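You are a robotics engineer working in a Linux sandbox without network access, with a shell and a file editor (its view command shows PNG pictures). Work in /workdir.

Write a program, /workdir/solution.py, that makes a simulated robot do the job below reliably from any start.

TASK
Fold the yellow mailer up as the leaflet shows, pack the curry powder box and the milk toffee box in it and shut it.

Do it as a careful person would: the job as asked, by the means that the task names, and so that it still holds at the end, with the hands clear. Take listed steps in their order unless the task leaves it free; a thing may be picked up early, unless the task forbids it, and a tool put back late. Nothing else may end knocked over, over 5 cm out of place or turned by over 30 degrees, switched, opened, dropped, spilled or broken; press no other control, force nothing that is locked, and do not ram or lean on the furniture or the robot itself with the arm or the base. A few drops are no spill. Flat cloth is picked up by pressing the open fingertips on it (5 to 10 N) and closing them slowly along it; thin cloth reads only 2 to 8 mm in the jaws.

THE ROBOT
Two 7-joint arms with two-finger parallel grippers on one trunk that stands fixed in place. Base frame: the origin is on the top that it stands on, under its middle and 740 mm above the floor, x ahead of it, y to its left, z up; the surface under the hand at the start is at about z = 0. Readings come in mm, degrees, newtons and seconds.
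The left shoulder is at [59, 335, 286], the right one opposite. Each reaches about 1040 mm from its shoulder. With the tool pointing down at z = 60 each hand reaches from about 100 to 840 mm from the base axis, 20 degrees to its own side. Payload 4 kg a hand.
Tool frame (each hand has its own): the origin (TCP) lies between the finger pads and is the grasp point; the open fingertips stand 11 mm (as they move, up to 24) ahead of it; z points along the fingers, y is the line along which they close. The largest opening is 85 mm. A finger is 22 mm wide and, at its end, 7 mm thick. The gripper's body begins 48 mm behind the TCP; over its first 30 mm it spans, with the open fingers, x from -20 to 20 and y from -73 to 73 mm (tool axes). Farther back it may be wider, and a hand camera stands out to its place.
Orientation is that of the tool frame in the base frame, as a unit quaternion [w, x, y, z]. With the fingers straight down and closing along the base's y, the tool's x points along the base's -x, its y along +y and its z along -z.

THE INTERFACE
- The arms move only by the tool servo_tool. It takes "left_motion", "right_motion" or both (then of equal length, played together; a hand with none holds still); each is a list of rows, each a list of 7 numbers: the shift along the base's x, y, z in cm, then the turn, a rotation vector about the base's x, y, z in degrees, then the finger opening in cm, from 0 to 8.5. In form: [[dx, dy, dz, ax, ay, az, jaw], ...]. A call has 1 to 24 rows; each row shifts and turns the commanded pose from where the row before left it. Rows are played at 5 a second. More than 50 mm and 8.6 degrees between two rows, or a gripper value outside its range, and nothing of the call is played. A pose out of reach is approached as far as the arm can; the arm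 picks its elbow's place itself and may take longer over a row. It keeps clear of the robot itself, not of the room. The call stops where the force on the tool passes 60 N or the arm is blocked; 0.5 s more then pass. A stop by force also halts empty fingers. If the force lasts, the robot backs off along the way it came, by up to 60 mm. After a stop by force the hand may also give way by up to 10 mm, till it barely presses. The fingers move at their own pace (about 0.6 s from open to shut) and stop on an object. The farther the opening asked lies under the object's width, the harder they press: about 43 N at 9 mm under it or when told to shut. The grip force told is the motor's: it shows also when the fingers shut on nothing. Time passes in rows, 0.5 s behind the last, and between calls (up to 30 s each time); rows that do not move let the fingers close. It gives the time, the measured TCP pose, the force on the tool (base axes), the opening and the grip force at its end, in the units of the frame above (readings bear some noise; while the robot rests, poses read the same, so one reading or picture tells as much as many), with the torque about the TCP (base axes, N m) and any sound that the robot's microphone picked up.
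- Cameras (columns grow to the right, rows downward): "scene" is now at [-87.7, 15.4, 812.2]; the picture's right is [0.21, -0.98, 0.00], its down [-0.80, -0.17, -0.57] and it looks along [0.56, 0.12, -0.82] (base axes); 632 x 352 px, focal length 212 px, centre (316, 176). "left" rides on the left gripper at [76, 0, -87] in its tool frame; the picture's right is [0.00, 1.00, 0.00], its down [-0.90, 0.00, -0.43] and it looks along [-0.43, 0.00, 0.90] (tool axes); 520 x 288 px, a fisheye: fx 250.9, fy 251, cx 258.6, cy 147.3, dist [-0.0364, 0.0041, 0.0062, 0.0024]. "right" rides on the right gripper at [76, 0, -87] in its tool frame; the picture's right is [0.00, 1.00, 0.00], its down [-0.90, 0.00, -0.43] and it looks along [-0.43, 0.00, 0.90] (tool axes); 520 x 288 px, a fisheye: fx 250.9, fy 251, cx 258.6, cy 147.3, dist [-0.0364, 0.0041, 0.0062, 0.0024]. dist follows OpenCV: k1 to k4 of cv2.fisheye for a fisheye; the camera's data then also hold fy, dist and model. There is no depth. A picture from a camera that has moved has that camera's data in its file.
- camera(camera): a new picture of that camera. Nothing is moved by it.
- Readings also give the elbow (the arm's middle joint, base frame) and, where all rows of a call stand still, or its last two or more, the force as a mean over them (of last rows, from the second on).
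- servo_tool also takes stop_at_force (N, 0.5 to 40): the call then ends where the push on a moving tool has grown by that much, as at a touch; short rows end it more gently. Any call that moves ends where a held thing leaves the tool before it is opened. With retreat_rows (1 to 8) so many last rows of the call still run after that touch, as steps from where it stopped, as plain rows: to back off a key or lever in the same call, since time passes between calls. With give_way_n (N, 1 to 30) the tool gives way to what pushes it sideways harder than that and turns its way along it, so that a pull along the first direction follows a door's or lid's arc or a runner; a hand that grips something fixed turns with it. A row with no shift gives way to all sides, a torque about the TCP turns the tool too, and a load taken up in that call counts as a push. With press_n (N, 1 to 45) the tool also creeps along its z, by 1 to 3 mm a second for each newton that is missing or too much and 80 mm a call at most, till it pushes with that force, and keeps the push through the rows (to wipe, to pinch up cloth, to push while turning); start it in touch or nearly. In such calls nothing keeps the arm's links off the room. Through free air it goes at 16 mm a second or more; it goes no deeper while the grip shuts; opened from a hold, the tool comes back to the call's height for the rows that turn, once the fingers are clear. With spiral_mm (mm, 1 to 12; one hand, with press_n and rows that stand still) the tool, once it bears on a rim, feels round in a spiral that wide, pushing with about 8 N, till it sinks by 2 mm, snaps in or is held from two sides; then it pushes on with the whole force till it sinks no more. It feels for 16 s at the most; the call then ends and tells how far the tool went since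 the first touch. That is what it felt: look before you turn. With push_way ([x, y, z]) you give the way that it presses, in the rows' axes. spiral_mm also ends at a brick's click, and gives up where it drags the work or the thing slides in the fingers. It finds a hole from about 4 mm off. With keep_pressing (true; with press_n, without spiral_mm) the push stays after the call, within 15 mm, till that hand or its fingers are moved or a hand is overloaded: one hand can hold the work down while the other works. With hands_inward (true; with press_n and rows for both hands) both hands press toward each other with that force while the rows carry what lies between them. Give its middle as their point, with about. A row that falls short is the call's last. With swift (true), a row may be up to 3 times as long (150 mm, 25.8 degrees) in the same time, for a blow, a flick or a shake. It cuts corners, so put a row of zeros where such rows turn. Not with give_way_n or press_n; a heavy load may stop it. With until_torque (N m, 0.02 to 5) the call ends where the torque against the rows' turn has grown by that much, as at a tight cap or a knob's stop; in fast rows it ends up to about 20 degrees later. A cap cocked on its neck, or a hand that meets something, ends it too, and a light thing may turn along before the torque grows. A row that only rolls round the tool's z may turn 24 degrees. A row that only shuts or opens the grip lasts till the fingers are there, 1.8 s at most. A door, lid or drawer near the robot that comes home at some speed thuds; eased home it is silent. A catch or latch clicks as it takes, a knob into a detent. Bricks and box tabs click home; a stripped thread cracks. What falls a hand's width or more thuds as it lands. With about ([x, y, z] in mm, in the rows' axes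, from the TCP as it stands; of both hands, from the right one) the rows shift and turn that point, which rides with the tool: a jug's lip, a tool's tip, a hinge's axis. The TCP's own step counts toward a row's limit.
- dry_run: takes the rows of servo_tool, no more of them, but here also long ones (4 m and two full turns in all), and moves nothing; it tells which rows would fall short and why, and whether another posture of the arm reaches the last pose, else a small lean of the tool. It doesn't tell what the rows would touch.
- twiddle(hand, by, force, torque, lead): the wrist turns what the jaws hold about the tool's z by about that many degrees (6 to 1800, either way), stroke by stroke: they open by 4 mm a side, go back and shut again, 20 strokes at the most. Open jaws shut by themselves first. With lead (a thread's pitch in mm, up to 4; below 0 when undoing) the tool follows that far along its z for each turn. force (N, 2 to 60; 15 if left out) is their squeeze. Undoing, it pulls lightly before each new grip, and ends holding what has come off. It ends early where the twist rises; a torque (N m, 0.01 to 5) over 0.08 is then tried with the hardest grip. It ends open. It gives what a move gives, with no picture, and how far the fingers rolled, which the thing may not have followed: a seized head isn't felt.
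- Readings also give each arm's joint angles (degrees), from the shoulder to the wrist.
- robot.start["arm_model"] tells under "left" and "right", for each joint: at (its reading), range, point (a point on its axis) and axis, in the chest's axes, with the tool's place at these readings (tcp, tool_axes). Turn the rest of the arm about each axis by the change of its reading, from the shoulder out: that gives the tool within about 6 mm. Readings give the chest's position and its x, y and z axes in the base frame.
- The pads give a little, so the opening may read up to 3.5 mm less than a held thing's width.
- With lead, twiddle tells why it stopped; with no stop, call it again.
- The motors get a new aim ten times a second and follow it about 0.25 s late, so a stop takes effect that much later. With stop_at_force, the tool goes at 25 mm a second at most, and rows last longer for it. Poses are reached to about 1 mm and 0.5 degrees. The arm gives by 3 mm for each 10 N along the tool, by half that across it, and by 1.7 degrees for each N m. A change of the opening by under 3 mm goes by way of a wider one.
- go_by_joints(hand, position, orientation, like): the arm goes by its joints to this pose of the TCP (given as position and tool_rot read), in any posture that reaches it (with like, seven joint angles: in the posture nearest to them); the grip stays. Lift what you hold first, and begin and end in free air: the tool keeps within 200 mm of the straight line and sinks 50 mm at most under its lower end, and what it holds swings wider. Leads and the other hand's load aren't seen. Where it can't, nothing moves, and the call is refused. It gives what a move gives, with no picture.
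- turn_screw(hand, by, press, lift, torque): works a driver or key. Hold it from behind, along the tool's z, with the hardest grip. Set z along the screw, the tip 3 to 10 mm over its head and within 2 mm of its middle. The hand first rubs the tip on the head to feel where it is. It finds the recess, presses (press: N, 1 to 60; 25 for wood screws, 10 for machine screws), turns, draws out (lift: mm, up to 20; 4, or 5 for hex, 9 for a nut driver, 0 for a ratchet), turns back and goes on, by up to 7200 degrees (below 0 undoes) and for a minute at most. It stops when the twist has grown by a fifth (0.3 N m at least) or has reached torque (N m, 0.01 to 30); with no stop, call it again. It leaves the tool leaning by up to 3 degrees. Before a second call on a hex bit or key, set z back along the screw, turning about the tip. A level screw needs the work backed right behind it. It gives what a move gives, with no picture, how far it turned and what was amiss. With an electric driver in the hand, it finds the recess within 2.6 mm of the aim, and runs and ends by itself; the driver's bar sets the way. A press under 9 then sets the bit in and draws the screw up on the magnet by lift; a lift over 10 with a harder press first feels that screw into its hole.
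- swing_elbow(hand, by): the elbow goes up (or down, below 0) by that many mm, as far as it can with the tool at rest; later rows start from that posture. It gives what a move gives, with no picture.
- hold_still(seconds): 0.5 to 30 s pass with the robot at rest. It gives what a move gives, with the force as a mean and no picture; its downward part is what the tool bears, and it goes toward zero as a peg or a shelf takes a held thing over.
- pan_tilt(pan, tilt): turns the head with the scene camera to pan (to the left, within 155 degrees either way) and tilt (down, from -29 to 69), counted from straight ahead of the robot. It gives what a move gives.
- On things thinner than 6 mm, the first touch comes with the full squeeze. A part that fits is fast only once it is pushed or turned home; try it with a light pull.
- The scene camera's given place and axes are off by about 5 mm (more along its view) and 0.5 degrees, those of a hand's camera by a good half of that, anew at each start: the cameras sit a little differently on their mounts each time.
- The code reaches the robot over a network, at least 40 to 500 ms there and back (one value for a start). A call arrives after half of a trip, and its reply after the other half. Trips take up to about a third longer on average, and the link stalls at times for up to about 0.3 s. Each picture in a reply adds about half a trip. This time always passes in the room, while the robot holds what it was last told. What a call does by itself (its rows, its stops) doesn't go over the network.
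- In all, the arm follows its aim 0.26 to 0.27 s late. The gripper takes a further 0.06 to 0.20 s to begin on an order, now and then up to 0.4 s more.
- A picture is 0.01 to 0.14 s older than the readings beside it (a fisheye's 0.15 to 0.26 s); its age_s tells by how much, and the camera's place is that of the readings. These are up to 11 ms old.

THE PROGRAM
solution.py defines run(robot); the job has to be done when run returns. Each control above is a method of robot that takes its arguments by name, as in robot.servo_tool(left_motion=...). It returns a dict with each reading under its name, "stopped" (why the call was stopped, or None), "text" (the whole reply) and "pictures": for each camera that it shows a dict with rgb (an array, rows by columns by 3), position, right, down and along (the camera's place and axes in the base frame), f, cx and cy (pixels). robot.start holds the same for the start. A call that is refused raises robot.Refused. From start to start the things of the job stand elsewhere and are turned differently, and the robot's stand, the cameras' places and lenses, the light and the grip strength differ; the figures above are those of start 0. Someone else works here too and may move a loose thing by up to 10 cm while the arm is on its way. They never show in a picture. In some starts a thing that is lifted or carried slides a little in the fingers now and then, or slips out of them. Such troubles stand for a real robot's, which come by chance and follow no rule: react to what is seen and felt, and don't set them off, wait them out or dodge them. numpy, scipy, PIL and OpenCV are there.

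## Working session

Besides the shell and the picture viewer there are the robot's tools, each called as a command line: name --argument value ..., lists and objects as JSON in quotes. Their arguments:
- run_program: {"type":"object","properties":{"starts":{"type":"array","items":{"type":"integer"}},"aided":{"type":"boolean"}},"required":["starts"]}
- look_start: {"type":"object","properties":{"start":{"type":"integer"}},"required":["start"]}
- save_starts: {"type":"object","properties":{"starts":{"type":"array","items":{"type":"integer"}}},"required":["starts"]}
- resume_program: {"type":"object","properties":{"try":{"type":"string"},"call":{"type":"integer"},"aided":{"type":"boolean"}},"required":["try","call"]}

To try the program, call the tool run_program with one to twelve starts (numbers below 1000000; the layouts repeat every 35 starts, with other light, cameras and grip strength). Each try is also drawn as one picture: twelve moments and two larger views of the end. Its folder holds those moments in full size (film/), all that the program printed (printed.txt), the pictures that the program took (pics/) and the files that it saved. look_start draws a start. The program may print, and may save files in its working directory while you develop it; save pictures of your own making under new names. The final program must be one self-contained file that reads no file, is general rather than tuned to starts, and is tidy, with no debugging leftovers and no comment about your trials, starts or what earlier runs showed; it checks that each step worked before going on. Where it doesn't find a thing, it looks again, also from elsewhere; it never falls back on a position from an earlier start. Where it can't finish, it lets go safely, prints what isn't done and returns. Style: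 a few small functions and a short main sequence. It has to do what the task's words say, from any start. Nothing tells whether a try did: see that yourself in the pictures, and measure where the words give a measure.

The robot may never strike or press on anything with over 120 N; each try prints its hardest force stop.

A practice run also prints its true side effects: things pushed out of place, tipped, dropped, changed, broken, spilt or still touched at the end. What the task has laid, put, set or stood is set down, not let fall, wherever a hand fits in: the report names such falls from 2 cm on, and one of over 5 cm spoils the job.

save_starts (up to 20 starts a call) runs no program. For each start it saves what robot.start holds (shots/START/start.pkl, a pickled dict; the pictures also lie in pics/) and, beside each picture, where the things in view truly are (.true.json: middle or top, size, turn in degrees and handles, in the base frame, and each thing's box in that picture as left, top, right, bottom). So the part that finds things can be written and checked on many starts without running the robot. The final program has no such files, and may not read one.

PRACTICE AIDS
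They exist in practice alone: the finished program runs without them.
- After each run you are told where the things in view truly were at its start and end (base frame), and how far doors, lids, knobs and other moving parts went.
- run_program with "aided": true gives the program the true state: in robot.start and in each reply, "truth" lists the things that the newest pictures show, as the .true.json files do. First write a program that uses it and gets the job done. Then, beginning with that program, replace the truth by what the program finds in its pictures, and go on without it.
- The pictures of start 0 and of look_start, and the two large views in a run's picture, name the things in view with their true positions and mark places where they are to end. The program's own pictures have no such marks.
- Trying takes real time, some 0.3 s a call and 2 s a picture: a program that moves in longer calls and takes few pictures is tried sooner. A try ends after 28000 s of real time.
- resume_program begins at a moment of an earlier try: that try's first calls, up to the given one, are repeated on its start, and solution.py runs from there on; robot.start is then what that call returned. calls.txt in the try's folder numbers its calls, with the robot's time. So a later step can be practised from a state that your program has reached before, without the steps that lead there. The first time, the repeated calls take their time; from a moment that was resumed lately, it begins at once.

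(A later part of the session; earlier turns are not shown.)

```bash
cd /workdir; cat src/p4_hand.py src/p5_plan.py
```

```text
# ---------------------------------------------------------------- moving a hand

def room_slack(room, centres, berth):
    """The room that an arm's balls have left to the things about and to the table."""
    free = (lookup(room.from_all, centres[..., :-3, :]) - RADII[:-3]).min(-1) - berth
    return np.minimum(free, (centres[..., 2:, 2] - RADII[2:]).min(-1) + 5)


def clearance(room, hand, poses):
    """The balls of an arm in these base frame poses, the room left to its joints and to things, and its twist."""
    centres, slack, twist = arm_balls(hand, poses)
    for wrist in room.unreached[hand]:
        slack = np.minimum(slack, norm(centres[..., ON_HAND - 1, :] - wrist) - 30)
    return centres, np.minimum(slack, room_slack(room, centres, 4)), twist


def find_route(hand, joints, ends, slacks, margin):
    """Four postures that lead from joints, at the first of two poses, to the other, and by how much that is too tight."""
    goal = posture(hand, ends[1:])[0]
    steps = np.sin(np.linspace(0, np.pi / 2, 16))[:, None] ** 2
    jaws = np.repeat([ends[0, 6], ends[:, 6].max(), ends[1, 6]], len(steps))[:, None]

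    def judge(vias):
        knots = np.insert(vias, (0, 2), (joints, goal), axis=1)
        legs = np.diff(knots, axis=1)
        way = (knots[:, :3, None] + legs[:, :, None] * steps).reshape(len(vias), -1, 7)
        centres = balls_on(hand, *limbs(hand, way), jaws)
        tips, slack = centres[..., :2, :].mean(-2), slacks(centres)
        wanted = np.minimum(*[slack[:, :1, i, None] + norm(tips - tips[0, i]) / 4 for i in (0, -1)]).clip(max=margin)
        length = 6 * np.abs(legs).max(-1).sum(-1) + norm(np.diff(tips, axis=1)).sum(-1) / 2
        return knots, (np.maximum(0, wanted - slack) ** 2).sum((0, 2)), length, (wanted.clip(max=0) - slack).max((0, 2))

    lifted = np.repeat(ends[None], 7, 0)
    lifted[..., 2] = np.maximum(lifted[..., 2], vec(0, 45, 110, 170, 240, 310, 380)[:, None])
    lifted = posture(hand, lifted.reshape(-1, 7)).reshape(-1, 2, 7)
    lifted = (joints, goal) + wrap(lifted - (joints, goal))
    vias = np.concatenate([lifted + t * (lifted[:, ::-1] - lifted) for t in (0, 0.15, 0.33)])
    random = np.random.default_rng(margin)
    for spread in (1, 1, 0.7, 0.5, 0.3, 1, 0.6, 0.3, 0.2, 0):
        knots, tight, length, shortfall = judge(vias.clip(*JOINT_RANGE))
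        order = np.argsort(tight + length)[:6]
        if tight[order[0]] < 150:
            break
        noise = random.normal(size=(90, 2, 7)) * vec(14, 12, 0, 16, 10, 10, 25) * spread
        noise[..., 5] -= noise[..., 1] + noise[..., 3]
        vias = np.r_[knots[order, 1:3], np.tile(knots[order, 1:3], (15, 1, 1)) + noise]
    return knots[order[0]], shortfall[order[0]]


def rows_through(path, step, degrees):
    """Poses along the path no farther apart than this, each with the index of the pose that it leads to."""
    rows = []
    for index, (a, b) in enumerate(zip(path, path[1:])):
        d = b - a
        shift = norm(d[:3]) + abs(tip_ahead(b[6]) - tip_ahead(a[6]))
        count = int(max(shift / step, (norm(d[3:5]) + abs(d[5])) / degrees)) + 1
        rows += [(a + d * i / count, b[6], index) for i in range(1, count + 1)]
    return rows


class Hand:
    """One arm. Poses and forces go in and out in the mailer's frame."""

    def __init__(self, job, name):
        self.job, self.name = job, name
        self.jaw = min(85, self.read('opening'))
        self.aim = self.measured()
        self.busy = False  # it holds the mailer
        self.pin_force = 0  # and presses it down so hard
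        self.loaded = False  # it carries a good

    @property
    def other(self):
        return self.job.hands[OTHER[self.name]]

    def read(self, what):
        return np.array(self.job.reading[f'{self.name}_{what}'], float)

    def measured(self):
        w, *axis = self.read('tool_rot')
        return pose_of(self.read('position'), Rotation.from_quat([*axis, w]).as_matrix(), self.jaw)

    def pose(self):
        return placed(inverse(self.job.place), self.measured())

    def force(self):
        return placed((0, 0, -self.job.place[2]), self.read('ft_force'))

    def balls(self):
        tcp, R = tcp_of(self.measured())
        wrist = tcp - WRIST_TO_TCP * R[:, 2]
        return np.c_[balls_on(self.name, self.read('elbow'), wrist, R.T, self.read('opening')), RADII]

    def target(self):
        """The pose that the hand was last told; a free hand is simply taken to be there."""
        if norm(self.force()) < 2.5:
            self.aim = self.measured()
        return placed(inverse(self.job.place), self.aim)

    def move(self, *poses, step=40, **options):
        """Go through the poses in rows of at most step. Tells whether a touch that was asked for ended the move."""
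        path = placed(self.job.place, np.array([self.target(), *poses]))
        path[1:, 5] += 360 * np.round((path[0, 5] - path[1, 5]) / 360)
        rows = rows_through(path, step, 8)
        while rows:
            self.job.reading = reading = self.job.robot.servo_tool(**self.motion(rows[:24]), **options)
            stopped = reading['stopped'] or ''
            short = re.search(r'row (\d+): ([^;]*); short by ([\d.]+) mm and ([\d.]+)', reading['text'])
            last = short or re.search(r'row (\d+)', stopped)
            done = int(last[1]) if last else 24
            (reached, self.jaw, _), rows = rows[:done][-1], rows[done:]
            self.aim = self.measured() if stopped or short or options else reached
            if short and max(float(short[3]), float(short[4])) > 5:
                raise self.give_up(reached, short[2])
            if f'({self.other.name} hand)' in stopped and self.other.pin_force and rows:
                self.other.pin(self.other.pin_force)
            elif stopped and 'left the tool' not in stopped:
                if 'stop_at_force' in options:
                    return True
                raise Trouble(f'the {self.name} arm was {stopped}')
            if rows and (stopped or short or options):
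                rest = path[rows[0][2] + 1:]
                rest[:, 5] += 360 * np.round((self.aim[5] - rows[0][0][5]) / 360)
                path = np.r_[[self.aim], rest]
                rows = rows_through(path, step, 8)
        return False

    def give_up(self, pose, why):
        """Note a base frame pose that the arm can't get to, so that later plans avoid it."""
        self.job.room.unreached[self.name].append(arm_balls(self.name, pose)[0][ON_HAND - 1])
        return Trouble(f'the {self.name} hand fell short: {why}')

    def motion(self, rows):
        frames = [tcp_of(pose) for pose in (self.aim, *(row[0] for row in rows))]
        return {f'{self.name}_motion': [
            np.r_[(q - p) / 10, Rotation.from_matrix(S @ R.T).as_rotvec(degrees=True), row[1] / 10].tolist()
            for (p, R), (q, S), row in zip(frames, frames[1:], rows)]}

    def shift(self, by, **options):
        return self.move(self.target() + np.r_[by, 0, 0, 0, 0], **options)

    def grip(self, jaw, rows=3, **options):
        """Change the opening with the hand standing still."""
        tcp, R = tcp_of(self.target())
        self.move(*[pose_of(tcp, R, jaw)] * rows, **options)

    def check_grip(self, what):
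        if self.read('opening') < 2:
            raise Trouble(f'the fingers missed {what}')

    def touch(self, depth, force=3):
        return self.shift(-depth * Z, step=5, stop_at_force=force)

    def press(self, force, jaw=None, rows=5, **options):
        self.grip(self.jaw if jaw is None else jaw, rows, press_n=force, push_way=DOWN, **options)

    def pin(self, force):
        """Press down and stay so while the other hand works."""
        self.press(force, keep_pressing=True)
        self.busy, self.pin_force = True, force

    def travel(self, goal):
        if not self.other.busy:
            self.other.park()
        self.go(placed(self.job.place, goal))

    def go(self, goal):
        """Go to a base frame pose through free air, round the card, the other arm and the things in the room."""
        for margin in (20, 35, 50, 30, 65):
            postures, shortfall = find_route(self.name, self.read('joint angles'), np.array([self.measured(), goal]),
                                             self.route_slacks(), margin)
            try:
                if shortfall < 12:
                    return self.follow(postures, goal)
            except self.job.robot.Refused:
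                continue
        raise self.give_up(goal, 'there is no free way')

    def route_slacks(self):
        room, other = self.job.room, self.other.balls()
        card = cKDTree(placed(self.job.place, card_balls(self.job.folds)[:, :3]))
        radii = np.r_[RADII[:2] + 35 * self.loaded, RADII[2:]]

        def slacks(centres):
            tips = centres[..., :2, :].mean(-2)
            from_card = card.query(centres[..., :ON_HAND, :], distance_upper_bound=130)[0] - radii[:ON_HAND]
            low_over_table = np.minimum.reduce([lookup(room.inside, tips) - 40, lookup(room.from_things, tips) - 30,
                                                150 - tips[..., 2]])
            return np.array([room_slack(room, centres, 25), tips[..., 2] - 35, from_card.min(-1).clip(max=99),
                             gap(centres[..., :-1, :], radii[:-1], other) - ARM_MARGIN,
                             np.where(self.loaded, low_over_table, 99)])
        return slacks

    def follow(self, postures, goal):
        """Go through the postures in short swings. The fingers open after the first leg or shut before the last."""
        for leg, (start, end) in enumerate(zip(postures, postures[1:])):
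            if leg == (1 if goal[6] > self.jaw else 2) and abs(goal[6] - self.jaw) > 1:
                self.grip(goal[6], 1)
            count = int(np.ceil((np.abs(end - start) / (70, 30, 70, 50, 70, 70, 400)).max() - 0.03))
            for joints in np.linspace(start, end, count + 1)[1:None if leg < 2 else -1]:
                _, wrist, axes = limbs(self.name, joints)
                self.swing(wrist + WRIST_TO_TCP * axes[2], axes.T, joints)
        self.swing(*tcp_of(goal), postures[-1])

    def swing(self, tcp, R, joints):
        self.job.reading = self.job.robot.go_by_joints(
            hand=self.name, position=tcp.tolist(), orientation=np.roll(Rotation.from_matrix(R).as_quat(), 1).tolist(),
            like=joints.tolist())
        self.aim = self.measured()
        if self.job.reading['stopped']:
            raise Trouble(f"the {self.name} arm was {self.job.reading['stopped']}")

    def park(self):
        """Go home; where the other hand is in the way, that goes first."""
        if norm(self.measured()[:3] - home(self.name)[:3]) > 20:
            try:
                self.go(home(self.name))
            except Trouble:
                self.other.go(home(self.other.name))
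                self.go(home(self.name))

    def let_go(self):
        """Open the fingers if they hold something, and lift them clear."""
        if self.read('opening') > self.jaw + 1.5 or 2 < self.jaw < 22:
            self.grip(min(85, self.read('opening') + 24))
        if self.busy or self.pose()[2] < 70:
            try:
                self.shift(6 * Z)
                self.shift(max(20, 85 - self.pose()[2]) * Z)
            except Trouble:
                above = self.measured() + 60 * UP
                self.swing(*tcp_of(above), self.read('joint angles').clip(*JOINT_RANGE))
        self.busy, self.pin_force, self.loaded = False, 0, False


# ---------------------------------------------------------------- where to work

PARKED = {hand: np.c_[arm_balls(hand, home(hand))[0], RADII] for hand in HANDS}
ARM_MARGIN = 22  # the robot keeps its arms this far apart
BASE_CORNERS = vec((80, 45, 0), (-80, 45, 0), (80, -45, 0), (-80, -45, 0))
GRID_STEP = vec(20, 20, 15)
GRID = vec(-40, -540, 0) + GRID_STEP * np.moveaxis(np.indices((36, 56, 24)), 0, -1)
NEIGHBOURS = [n for n in itertools.product((-1, 0, 1), repeat=3) if any(n)]
TOO_TIGHT, MOVE_COST = 3000, 120

Station = namedtuple('Station', 'cost place part worker')
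Scene = namedtuple('Scene', 'hold strokes')


def shortage(slack):
    return 2 * np.maximum(0, 15 - slack) ** 2


def mirrored(poses, s):
    """Poses laid out for side +1, for side s."""
    return np.array(poses, float) * (s, 1, 1, s, 1, s, 1) + (0, 0, 0, 0, 0, 90 * (1 - s), 0)


class Stroke:
    """The ways, each a row of poses and with its cost, in which a hand can do the same thing."""

    def __init__(self, ways, cost, avoid=None, presses=False):
        self.ways, self.presses = ways, presses
        self.keys = ways[:, np.unique(np.linspace(0, ways.shape[1] - 1, 4).round().astype(int))]
        self.cost = np.array(cost, float)
        if avoid is not None:
            hand = arm_balls('left', self.keys)[0][..., 2:ON_HAND, :]
            self.cost += shortage(np.array([gap(h, RADII[2:ON_HAND], avoid) for h in hand]) + 8).max(-1) / 2

    def own_cost(self, room, hand, place):
        centres, slack, twist = clearance(room, hand, placed(place, self.keys))
        twist = np.unwrap(twist, period=360)
        if self.presses:
            slack = np.minimum(slack, lookup(room.inside, centres[..., :2, :]).min(-1) - 20)
        slack = np.minimum(slack, 2 * (165 - np.abs(twist)))
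        return self.cost + (shortage(slack) + np.maximum(0, np.abs(twist) - 125) ** 2 / 4).max(-1), centres

    def best(self, room, hand, place, others):
        """The way that keeps clear best: its cost, its cost without the other arm, its poses, the arm's balls."""
        own, centres = self.own_cost(room, hand, place)
        few = np.argsort(own)[:50]
        cost = own[few] + shortage(gap(centres[few], RADII, others) - ARM_MARGIN).max(-1)
        i = few[cost.argmin()]
        return cost.min(), own[i], self.ways[i], np.concatenate([np.c_[c, RADII] for c in centres[i]])

    def reach_cost(self, hand, places):
        """A quick lower bound of the cost at many places."""
        wrists = self.keys[..., :3] - (WRIST_TO_TCP + tip_ahead(self.keys[..., 6:])) * tool_axes(self.keys)[2]
        wrists, few = np.unique(wrists.round(), axis=0, return_index=True)
        shoulder = np.c_[spun(SHOULDER[hand][:2] - places[:, :2], -places[:, 2]), np.full(len(places), 286)]
        reach = np.sqrt(dot(wrists, wrists)[..., None] + dot(shoulder, shoulder) - 2 * wrists @ shoulder.T)
        return shortage(np.minimum(reach - 252, 722 - reach)).max(1).min(0)


def stroke(s, poses, turns=(0,), give=(0, 0), **options):
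    """A stroke for side s, whose camera may be turned by turns and whose lean may differ by up to give."""
    steps = [np.arange(-g, g + 1, 10 if g > 15 else 5) for g in give]
    changes = np.array([(0, 0, 0, x, y, t, 0) for t in turns for x in steps[0] for y in steps[1]], float)
    size = norm(changes[:, 3:5] / (np.array(give) + 1))
    return Stroke(mirrored(poses + changes[size <= 1, None], s), 150 * size[size <= 1] ** 2, **options)


def arrange(room, scenes, worker, place, limit=np.inf):
    """The cost of doing these scenes at a place, and the poses chosen for their holds and strokes."""
    total, ways = 0, []
    for hold, strokes in scenes:
        others = PARKED[OTHER[worker]]
        chosen = [s.best(room, worker, place, others) for s in strokes]
        if hold and total + sum(c[1] for c in chosen) < limit:
            busy = np.concatenate([c[3] for c in chosen]) if chosen else PARKED[worker]
            _, cost, way, others = hold.best(room, OTHER[worker], place, busy)
            total, ways = total + cost, ways + [way]
            if total < limit:
                chosen = [s.best(room, worker, place, others) for s in strokes]
        total, ways = total + sum(c[0] for c in chosen), ways + [c[2] for c in chosen]
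        if total >= limit:
            break
    return total, ways


def card_slack(room, places, points):
    """How much room the card has at each of the places. Flat parts pass under the robot's posts."""
    slack = lookup(room.inside, placed(places[:, None], BASE_CORNERS)).min(-1)
    middle, (c, s) = places * (1, 1, 0), heading(places[:, 2]).T
    axes = np.array([np.c_[c, s, 0 * c], np.c_[-s, c, 0 * c], Z + 0 * middle])
    for point in points:
        field = room.from_things if point[2] < 6 else room.from_all
        slack = np.minimum(slack, lookup(field, middle + np.tensordot(point, axes, 1)))
    return slack


def mover(folds, turning=False):
    """The hold by which the mailer is slid: a pinch of its front wall, or fingertips on the flat blank.

    Pressed on its large base the blank hardly turns; pressed on a small panel it does."""
    if folds['front'] > 50:
        return stroke(1, [at(0, -51.5, 30)], (0, 180), (20, 0))
    holds = [at(0, 10, 3, camera=camera, jaw=70) for camera in ANY_WAY]
    holds += [at(185 * s, 0, 3, camera=camera, jaw=62) for s in SIDES for camera in (0, 180) if turning]
    return Stroke(np.array(holds)[:, None], [400 * turning * (hold[0] == 0) for hold in holds], presses=True)


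def spread_costs(room, place, folds):
    """A grid of places, and what it costs to slide the mailer from place to each of them."""
    start = np.rint((place - GRID[0, 0, 0]) / GRID_STEP).astype(int) % GRID.shape[:3]
    places = GRID + place - GRID[tuple(start)]
    slack = np.full(GRID.shape[:3], -99.0)
    slack[1:-1, 1:-1] = card_slack(room, places[1:-1, 1:-1].reshape(-1, 3), card_rim(folds)).reshape(34, 54, 24)
    free = slack > min(0, slack[tuple(start)]) - 6
    holds = [mover(folds).ways[:, 0].mean(0) * (1, 1, 1, 0, 0, 0, 1) + at(0, 0, 0, camera=turned) for turned in (0, 180)]
    hand_slack = [clearance(room, hand, placed(places[free], hold))[1] for hand in HANDS for hold in holds]
    toll = np.full(slack.shape, np.inf)
    toll[free] = 1 + (shortage(slack[free] - 5) + shortage(np.max(hand_slack, 0))) / 100
    cost, old = np.full(slack.shape, np.inf), None
    cost[tuple(start)] = 0
    while not np.array_equal(cost, old):
        old = cost
        for n in NEIGHBOURS:
            cost = np.minimum(cost, np.roll(cost, n, (0, 1, 2)) + toll * norm(n * vec(7, 7, 12)))
    return places, cost


def find_path(room, start, goal, folds):
    """The places through which to slide the mailer."""
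    places, cost = spread_costs(room, goal, folds)
    off = norm(places[..., :2] - start[:2]) + 2 * np.abs(wrap(places[..., 2] - start[2]))
    nodes = [np.unravel_index(np.argmin(cost + 50 * off), cost.shape)]
    while cost[nodes[-1]] > 0:
        around = [tuple(np.add(nodes[-1], n) % cost.shape) for n in NEIGHBOURS]
        nodes.append(min(around, key=cost.__getitem__))
    path = np.array([start, *(places[node] for node in nodes[1:]), goal][:max(2, len(nodes))])
    path[:, 2] = np.degrees(np.unwrap(np.radians(path[:, 2])))
    return path


def find_station(room, place, folds, layouts, hands, failed_at):
    """The cheapest place to slide the mailer to, part to work on and hand to do it."""
    def dislike(places):
        return 200 * sum((norm(places[..., :2] - p[:2]) < 50) & (np.abs(wrap(places[..., 2] - p[2])) < 25) for p in failed_at)

    best = Station(TOO_TIGHT, None, None, None)
    for (part, (scenes, swept)), worker in itertools.product(layouts.items(), hands):
        cost = dislike(place) + shortage(card_slack(room, place[None], swept)[0])
        cost += arrange(room, scenes, worker, place, best.cost)[0]
        if cost < best.cost:
            best = Station(cost, place, part, worker)
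    covered = folds['back'] + folds['lid'] > 115  # the lid keeps a hand from taking the front wall
    if best.cost < MOVE_COST + 50 or covered and best.place is not None:
        return best
    if covered:
        raise Trouble('there is no room for the hands')
    places, travel = spread_costs(room, place, folds)
    places, travel = places[travel < np.inf], travel[travel < np.inf]
    travel += MOVE_COST + dislike(places)
    bounds = {}
    for part, (scenes, swept) in layouts.items():
        standing = travel + shortage(card_slack(room, places, swept))
        for worker in hands:
            jobs = [(s, worker) for scene in scenes for s in scene.strokes]
            jobs += [(scene.hold, OTHER[worker]) for scene in scenes if scene.hold]
            bounds[part, worker] = standing, standing + sum(s.reach_cost(hand, places) for s, hand in jobs)
    off = (places - place) / GRID_STEP
    wanted = (np.rint(off[:, :2]) % 2 == 0).all(-1)
    for _ in range(3):
        queue = [(bound[i], standing[i], i, key) for key, (standing, bound) in bounds.items()
                 for i in np.flatnonzero(wanted & (bound < best.cost))]
        for bound, standing, i, (part, worker) in sorted(queue, key=lambda item: item[0]):
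            if bound < best.cost:
                cost = standing + arrange(room, layouts[part][0], worker, places[i], best.cost - standing)[0]
                if cost < best.cost:
                    best = Station(cost, places[i], part, worker)
        if best.place is None:
            raise Trouble('there is no place on the table with room for the hands')
        wanted = (norm(places[:, :2] - best.place[:2]) < 30) & (np.abs(wrap(places[:, 2] - best.place[2])) < 20)
        bounds = {(best.part, best.worker): bounds[best.part, best.worker]}
    return best
```

```bash
cd /workdir; cat src/p6_steps.py
```

```text
# ---------------------------------------------------------------- the folds
# Each step has a layout (its scenes, and the points that the card sweeps through) and a function that does it.


def swept(folds, *changes):
    return np.unique(np.concatenate([card_rim({**folds, **change}) for change in ({}, *changes)]).round(), axis=0)


def with_jaw(pose, jaw):
    """The pose with another opening and the TCP where it is."""
    tcp, R = tcp_of(pose)
    return np.r_[tcp + tip_ahead(jaw) * R[:, 2], pose[3:6], jaw]


def behind_wall(angle, toward):
    """y and z of a fingertip that pushes the front (toward -1) or back wall to this angle."""
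    y, z = spun(vec(48, -8), angle) if angle < 150 else spun(vec(52, -5), angle)
    return toward * (51.5 + y), HALF + z


def base_hold(s, folds, x, y=-8, *changes):
    standing = np.concatenate([card_balls({**folds, **change}) for change in ({}, *changes)])
    return stroke(s, [at(x, y, 3)], ANY_WAY, (30, 30), avoid=standing, presses=True)


def hold_down(hand, hold):
    """Pin the card to the table, then see where it has come to lie."""
    hand.travel(hold[0] + 14 * UP)
    if not hand.touch(30):
        raise Trouble('the card was not felt under the fingers')
    for force in (15, 30):
        hand.pin(force)
    if hand.job.look(hand.other) > 40:
        raise Trouble('the mailer has moved')


def pinch_front(hand, pose):
    """Take the front wall between the fingers; pose is where they are with the wall upright."""
    astride = with_jaw(pose, 50) + at(0, -40 * np.cos(np.radians(hand.job.folds['front'])), 0)
    hand.travel(astride + 45 * UP)
    hand.move(astride, *[pose] * 3)
    hand.check_grip('the front wall')
    hand.busy = True


def pry(hand, start, outward, force, radius, height):
    """Raise a flat flap on an arc: shut fingers push against its cut edge and lift it by friction."""
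    hand.travel(start + 7 * UP)
    if hand.touch(11) or hand.force()[2] > 2:
        hand.shift(np.clip((hand.force()[2] - 4) / 4, -1.2, 2) * Z)
    else:
        hand.move(start)
    floor = hand.pose()[2]
    for _ in range(9):
        missing = force - hand.force() @ (outward - 0.4 * Z)
        if missing < force / 5:
            break
        hand.shift(-outward * np.clip(missing / 2.4, 0.7, 3.5))
    else:
        raise Trouble('the edge of the card was not felt')
    for i in range(24):
        risen = hand.pose()[2] - floor
        angle = np.arcsin(min(1, (risen + 3) / radius)) * (i > 0)
        out, up = np.cos(angle) * outward + np.sin(angle) * Z, np.cos(angle) * Z - np.sin(angle) * outward
        if risen > height or i > 1 and hand.force() @ out < 1:
            break
        hand.shift(6 * up - out * np.clip((force - hand.force() @ out) / 3, -2, 3) * (i > 0))
    hand.shift(30 * outward + 7 * Z)
    if risen < 0.6 * height:
        raise Trouble('the edge of the card slipped off the fingers')


def front_layout(s, folds):
    edge = stroke(s, [at(25, -131, 1, camera=90), at(25, -90, 45, camera=90)], (0, 180))
    push = [at(25, -130, 6, 0, -20), at(25, -112, 8, 0, -20)]
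    push += [at(25, *behind_wall(a, -1), 0, -20 if a < 60 else -10) for a in (35, 55, 80, 105, 125, 138, 148, 156, 164, 175)]
    hold = stroke(s, [at(-10, 22, 3, 0, 10)], ANY_WAY, (30, 30), presses=True)
    return [Scene(hold, [edge, stroke(s, push, (0, 180), (30, 10))])], swept(folds, {'front': 90})


def fold_front(job, s, hand, hold, edge, push):
    hold_down(hand.other, hold)
    if job.folds['front'] < 20:
        pry(hand, edge[0], -Y, 16, 61.5, 40)
        job.folds['front'] = 29
    hand.travel(push[0])
    hand.move(*push[1:], *[push[-1]] * 20, step=10)
    hand.shift(vec(0, -30, 55))
    job.folds.update({'front': 86, ('front ear', 1): -35, ('front ear', -1): -35})


def lid_layout(s, folds):
    edge = stroke(s, [at(0, 284, 1, camera=90), at(0, 250, 90, camera=90)], (0, 180))
    scoop = [at(0, y, z, 0, 25, jaw=50) for y, z in ((257, 16), (239, 16), (223, 38), (199, 75), (162, 113))]
    pull = stroke(s, scoop + [at(0, 172, 105, 0, 25), at(0, 55, 172, 0, 5)], (0, 180), (10, 0))
    states = [{'back': 15, 'lid': 36}, {'back': 45, 'lid': 20}, {'back': 82, 'lid': 12}]
    return [Scene(base_hold(s, folds, 55, 8, states[2]), [edge, pull])], swept(folds, *states)


def lift_lid(job, s, hand, hold, edge, pull):
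    """Get the lid's far edge between the fingers and pull it up, keeping it taut so that the back wall follows."""
    hold_down(hand.other, hold)
    if job.folds['back'] + job.folds['lid'] < 6:
        pry(hand, edge[0], Y, 12, 140, 85)
        job.folds['lid'] = 8
    hand.travel(pull[0])
    hand.move(*pull[1:5], *[pull[5]] * 4, step=12)
    hand.check_grip('the lid')
    pose, hinge = pull[5].copy(), vec(51.5, HALF)
    radius, angle = norm(pose[1:3] - hinge), bearing(pose[1:3] - hinge)
    while angle < 88 and radius < 210:
        tension = -hand.force()[1:] @ heading(angle)
        radius += np.clip((10 - tension) / 3, -2, 4 if tension < 3 else 2)
        angle += 3 if tension < 6 else 6
        pose[1:3], pose[4] = hinge + radius * heading(angle), min(25, 98 - angle)
        hand.move(pose, step=8)
    hand.grip(30)
    hand.shift(vec(0, 20, 45))
    job.folds.update(back=34, lid=16)


def back_layout(s, folds):
    states = [{'back': angle} for angle in (60, 85, 115, 135, 150)]
    push = [at(35, y, z, 0, 25) for y, z in ((250, 14), (140, 14), (115, 20))]
    push += [at(35, *behind_wall(a, 1), 0, 25 if a < 100 else 15) for a in (55, 70, 90, 110, 125, 135, 143, 149, 156, 166)]
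    hold = base_hold(s, folds, 122, -25, *states)
    return [Scene(hold, [stroke(s, push, (0, 90, 180), (30, 10))])], swept(folds, *states)


def fold_back(job, s, hand, hold, push):
    hold_down(hand.other, hold)
    hand.travel(push[0])
    hand.move(push[1], step=25)
    hand.move(*push[2:], *[push[-1]] * 20, step=10)
    hand.move(push[6], push[3], push[3] + at(0, 60, 20))
    job.folds.update(back=77, lid=16)


def ear_layout(ear, folds):
    name, s = ear
    if name == 'front ear':
        path = [at(122, -108, 25, 0, -25), at(122, -62, 25, 0, -25), at(117, -40, 25, 0, -25), at(105, -25, 25, 0, -20),
                at(91, -21, 25, 0, -12), at(75, -24, 26), at(60, -36, 27)]
        push = stroke(s, np.array(path) + at(0, 0, 0, camera=270), give=(10, 0), avoid=card_balls(folds, LID))
    else:
        behind = np.interp(folds['back'], (60, 85), (102, 84)) - min(0, folds[ear] + 10) * 0.7
        path = [at(130, behind, 25, 28, -6, 55), at(124, 68, 25, 26, -16, 50), at(112, 42, 25, 17, -21, 25),
                at(92, 28, 25, 5, -22), at(70, 32, 25, 0, -23), at(57, 48, 25, 0, -24)]
        push = stroke(s, np.array(path) + at(0, 0, 0, camera=270), give=(10, 5), avoid=card_balls(folds, LID))
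    return [Scene(base_hold(s, folds, -35), [push])], swept(folds, {'back': 55}, {'back': 90})


def fold_ear(job, ear, hand, hold, push):
    hold_down(hand.other, hold)
    hand.travel(push[0])
    hand.move(*push[1:], step=10)
    hand.shift(vec(0, 20 if ear[0] == 'front ear' else -15, 0))
    hand.shift(vec(10 * ear[1], 0, 55))
    job.folds[ear] = 80


def on_flap(outer, inner):
    """The pose of a pinch on the inner wall of side +1, with the walls' directions at these angles to the table."""
    x, z = (88.3, HALF) + 61.1 * heading(outer) + 6.6 * heading(0.38 * outer + 0.62 * inner) \
        + (28 - 0.6 * min(15, outer)) * heading(inner)
    return at(x, -5, z, 90 - inner, 0, 270)


def side_layout(s, folds):
    edge = stroke(s, [at(233, -25, 1), at(207, -25, 48)], (0, 180))
    scoop = [at(x, -5, z, 25, 0, 270, 50) for x, z in ((212, 16), (186, 16), (167, 34))]
    lift = [on_flap(a, np.interp(a, (3, 45, 87), (65, 80, 100))) for a in (3, 15, 30, 45, 60, 72, 80, 87)]
    states = [{('outer', s): angle, ('inner', s): 25} for angle in (10, 45, 90)]
    return [Scene(base_hold(s, folds, -35), [edge, stroke(s, scoop + lift)])], swept(folds, *states)


def raise_side(job, s, hand, hold, edge, lift):
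    hold_down(hand.other, hold)
    if job.folds['inner', s] < 9:
        pry(hand, edge[0], s * X, 8, 63, 46)
        job.folds['inner', s] = 13
    hand.travel(lift[0])
    hand.move(*lift[1:3], step=10)
    hand.grip(0, 4)
    hand.check_grip('the side flap')
    hand.move(*lift[3:], lift[-3], step=10)
    hand.grip(30)
    hand.shift(40 * Z)
    job.folds.update({('outer', s): 42, ('inner', s): 18})


def straddling(x, z, jaw, lean):
    """The pose astride side +1 that has the tip of the inner finger at x and z."""
    dx, dz = (jaw / 2 + 3.5) * heading(-lean)
    return at(x + dx, -3, z + dz, lean, -6, 270, jaw)


def locked(folds, s):
    return folds['outer', s] > 80 and folds['top', s] + folds['inner', s] > 165


def roll_layout(s, folds):
    outer = min(45, folds['outer', s])
    x, _, z = on_panel({**folds, ('outer', 1): outer, ('top', 1): 0, ('inner', 1): 18}, ('inner', 1), 215, 0)
    under = [(x + 20, z - 24), (88.3, HALF) + 97 * heading(outer + 10), (135, 87)]
    over = [straddling(x, z, 55, min(25, z - 25)) for x, z in (*under, (108, 98), (72, 107), (58, 98), (51, 83))]
    if folds['top', s] + folds['inner', s] > 60:  # the inner wall has curled over, so the outer finger stands the wall up
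        over = [straddling(x, z, 85, 25) for x, z in ((68, 135), (68, 82), (40, 82), (14, 82))]
    over += [straddling(*p) for p in ((50, 72, 50, 25), (52, 62, 42, 20), (53, 52, 38, 14), (56, 44, 35, 7), (62, 35, 29, 0))]
    lock = [at(80, 10, 33, 0, -20, 270, 32), *(at(x, 26, 28, 0, -37, 270, jaw) for x, jaw in ((80, 32), (83, 22), (85, 14)))]
    strokes = [stroke(s, over), stroke(s, lock)]
    points = swept(folds, {('outer', s): 90})
    if locked(folds, -s):
        return [Scene(base_hold(s, folds, -35), strokes)], points
    return [Scene(ear_grip(s, folds, 'back'), strokes), Scene(ear_grip(s, folds, 'front'), [])], points


def ear_grip(s, folds, wall):
    """The stroke that takes the far ear of the front or back wall by its end, and turns the wall upright with it."""
    toward = 1 if wall == 'back' else -1
    poses = []
    for angle in np.linspace(folds[wall], 90, 4):
        y, z = spun(vec(2, 40), angle)
        poses.append(at(-85, toward * (51.5 + y), HALF + z, 0, -3, 270))
    astride = with_jaw(poses[0], 36) + at(-6, 0, 0)
    return stroke(s, [astride + 65 * UP, astride, *poses])


def stand_wall(hand, grip):
    hand.travel(grip[0])
    hand.move(grip[1], with_jaw(grip[2], 15) + (grip[1] - grip[2]) * at(0.3, 0, 0), *[grip[2]] * 4, step=15)
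    hand.check_grip('the ear')
    hand.move(*grip[3:], step=4)


def brace(job, hand, back_grip, front_grip):
    """Get both walls upright, or their ears would stand too high, and hold the box down by the back wall's far ear."""
    if job.folds['front'] < 83:
        stand_wall(hand, front_grip)
        job.folds['front'] = 86
        job.let_go()
    stand_wall(hand, back_grip)
    hand.pin(18)
    job.folds['back'] = 88
    job.look(hand.other)
    if min(job.folds['front'], job.folds['back']) < 78:
        raise Trouble('the walls did not come upright')


def roll_side(job, s, hand, hold, over, lock, front_grip=None):
    """Roll the inner wall over the ears, then squeeze the double wall and press on it till the tab drops in."""
    if front_grip is None:
        hold_down(hand.other, hold)
    else:
        brace(job, hand.other, hold, front_grip)
    hand.travel(over[0])
    hand.move(*over[1:3], step=15)
    job.folds.update({('outer', s): 51, ('top', s): 30, ('inner', s): 75})
    if hand.move(*over[3:], step=8, stop_at_force=25):
        raise Trouble('the inner wall jammed')
    hand.move(*lock)
    hand.grip(4)
    hand.grip(12)
    hand.touch(20, 8)
    for turn_number, jaw in enumerate((12, 3, 11, 3, 11, 7, 13, 3, 8, 14, 3, 11)):
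        hand.press(25 + turn_number, jaw, 6)
        if 'click' in job.reading['text']:
            break
    hand.shift(5 * Z)
    hand.grip(24)
    hand.shift(vec(0, -40, 70))
    job.folds.update({('outer', s): 90, ('top', s): 82, ('inner', s): 97, ('front ear', s): 90, ('back ear', s): 90})


def on_panel(folds, name, x, y, z=0):
    """Where a point of the flat blank is with these folds."""
    R, shift = panel_frames(folds)[name]
    return R @ vec(x, y, z) + shift


def front_hold(s, folds):
    return stroke(s, [at(-45, -51.5, 40, -15)], (0, 180), (20, 0), avoid=card_balls(folds, LID))


def wing_layout(s, folds):
    path = [at(*on_panel({**folds, ('wing', 1): angle}, ('wing', 1), 110, 140, -12), *20 * heading(90 - angle),
               np.clip(90 - angle, -75, 30)) for angle in (-20, 10, 35, 60, 85, 110, 135, 155, 168)]
    push = stroke(s, path, (-30, 0, 30), (10, 5), avoid=card_balls(folds, LID[:2]))
    return [Scene(front_hold(s, folds), [push])], swept(folds)


def bend_wing(job, s, hand, hold, push):
    pinch_front(hand.other, hold[0])
    job.look(hand)
    hand.travel(push[0])
    hand.move(*push[1:], step=10)
    hand.grip(0, 15)
    hand.move(*push[-2:2:-1], step=10)
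    hand.shift(vec(15 * s, 0, 80))
    job.folds['wing', s] = 88


def tuck_layout(s, folds):
    def pinch(lid, tuck, grip):
        state = {**folds, 'lid': lid, 'tuck': tuck}
        R = panel_frames(state)['tuck'][0] @ turn(90 * X) @ grip
        return pose_of(on_panel(state, 'tuck', 0, 237) - tip_ahead(0) * R[:, 2], R, 0)

    rest, swung = folds['lid'], 60 - folds['back']
    states = [*np.linspace((rest, folds['tuck']), (swung, 95), 7), (swung + 15, 75), (rest - 5, 55)]
    grips = [(aside, camera) for aside in (-30, -15, 0, 15, 30) for camera in (0, 180)]
    ways = np.array([[pinch(*state, turn(aside * Y) @ turn(camera * Z)) for state in states] for aside, camera in grips])
    ways[..., 5] = np.unwrap(ways[..., 5], period=360)
    bend = Stroke(ways, [aside ** 2 / 10 for aside, _ in grips])
    return [Scene(front_hold(s, folds), [bend])], swept(folds, {'lid': swung})


def bend_tuck(job, s, hand, hold, bend):
    pinch_front(hand.other, hold[0])
    job.look(hand)
    hand.travel(with_jaw(backed(bend[0], 45), 40))
    hand.move(with_jaw(bend[0], 40), *[bend[0]] * 4)
    hand.check_grip('the tuck flap')
    hand.move(*bend[1:], step=10)
    hand.grip(30)
    hand.move(backed(hand.target(), 50))
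    job.folds.update(tuck=53, lid=job.folds['lid'] - 10)


def backed(pose, by):
    """The pose drawn back along the fingers."""
    return pose - np.r_[by * tool_axes(pose)[2], 0, 0, 0, 0]


def over_ridge(back, rise, tuck, on_lid, on_tuck, loose=0):
    """The pose with one fingertip on the lid and one on the tuck flap, so far from their crease."""
    state = dict.fromkeys(CREASES, 0.0) | {'back': back, 'lid': 180 - rise - back, 'tuck': tuck}
    rear, front = on_panel(state, 'lid', 0, 212 - on_lid, -HALF - loose), on_panel(state, 'tuck', 0, 212 + on_tuck, -HALF)
    return at(*(rear + front) / 2, 0, -bearing((rear - front)[1:]), 0, norm(rear - front))


# While the lid comes down: its rise, the tuck flap's fold, and how far from their crease the fingers are on each.
SHUTTING = vec((7, 95, 58, 8), (14, 103, 58, 20), (20, 110, 57, 30), (26, 116, 55, 36), (32, 119, 52, 38), (39, 119, 46, 38),
               (50, 113, 36, 39), (65, 97, 24, 40), (78, 80, 14, 42))


def shut_layout(s, folds):
    rise = 180 - folds['back'] - folds['lid']
    tuck, on_lid, on_tuck = (np.interp(rise, SHUTTING[:, 0], column) for column in SHUTTING.T[1:])
    path = [over_ridge(folds['back'], rise, min(tuck, folds['tuck'] + 10), min(on_lid, 30), on_tuck, 8),
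            over_ridge(folds['back'], rise, tuck, on_lid, on_tuck)]
    path += [over_ridge(90, *key) for key in SHUTTING[::-1] if key[0] < rise - 3]
    close = stroke(s, [backed(path[0], 45)] + path, (0, 180), (10, 0))
    stop = stroke(s, [at(0, 66, 14, 0, 30)], ANY_WAY, (40, 20), avoid=card_balls(folds))
    return [Scene(stop, [close, stroke(s, [at(0, -25, 80)], ANY_WAY, (20, 20))])], swept(folds)


def shut_lid(job, s, hand, stop, close, press):
    """With one hand behind the box, bring the lid down with one finger while the other keeps the tuck flap folded."""
    hand.other.travel(stop[0] + at(0, 20, 10))
    hand.other.move(stop[0] - at(0, 3, 0), step=5)
    hand.other.busy = True
    job.look(hand)
    hand.travel(close[0])
    job.folds.update(back=90, lid=90, tuck=88)
    if hand.move(*close[1:], step=8, stop_at_force=15):
        raise Trouble('the lid jammed')
    hand.touch(10, 10)
    hand.grip(hand.jaw, 24)
    hand.shift(20 * Z)
    hand.travel(press[0])
    hand.touch(25, 12)
    hand.grip(0, 24)
    hand.shift(30 * Z)
```

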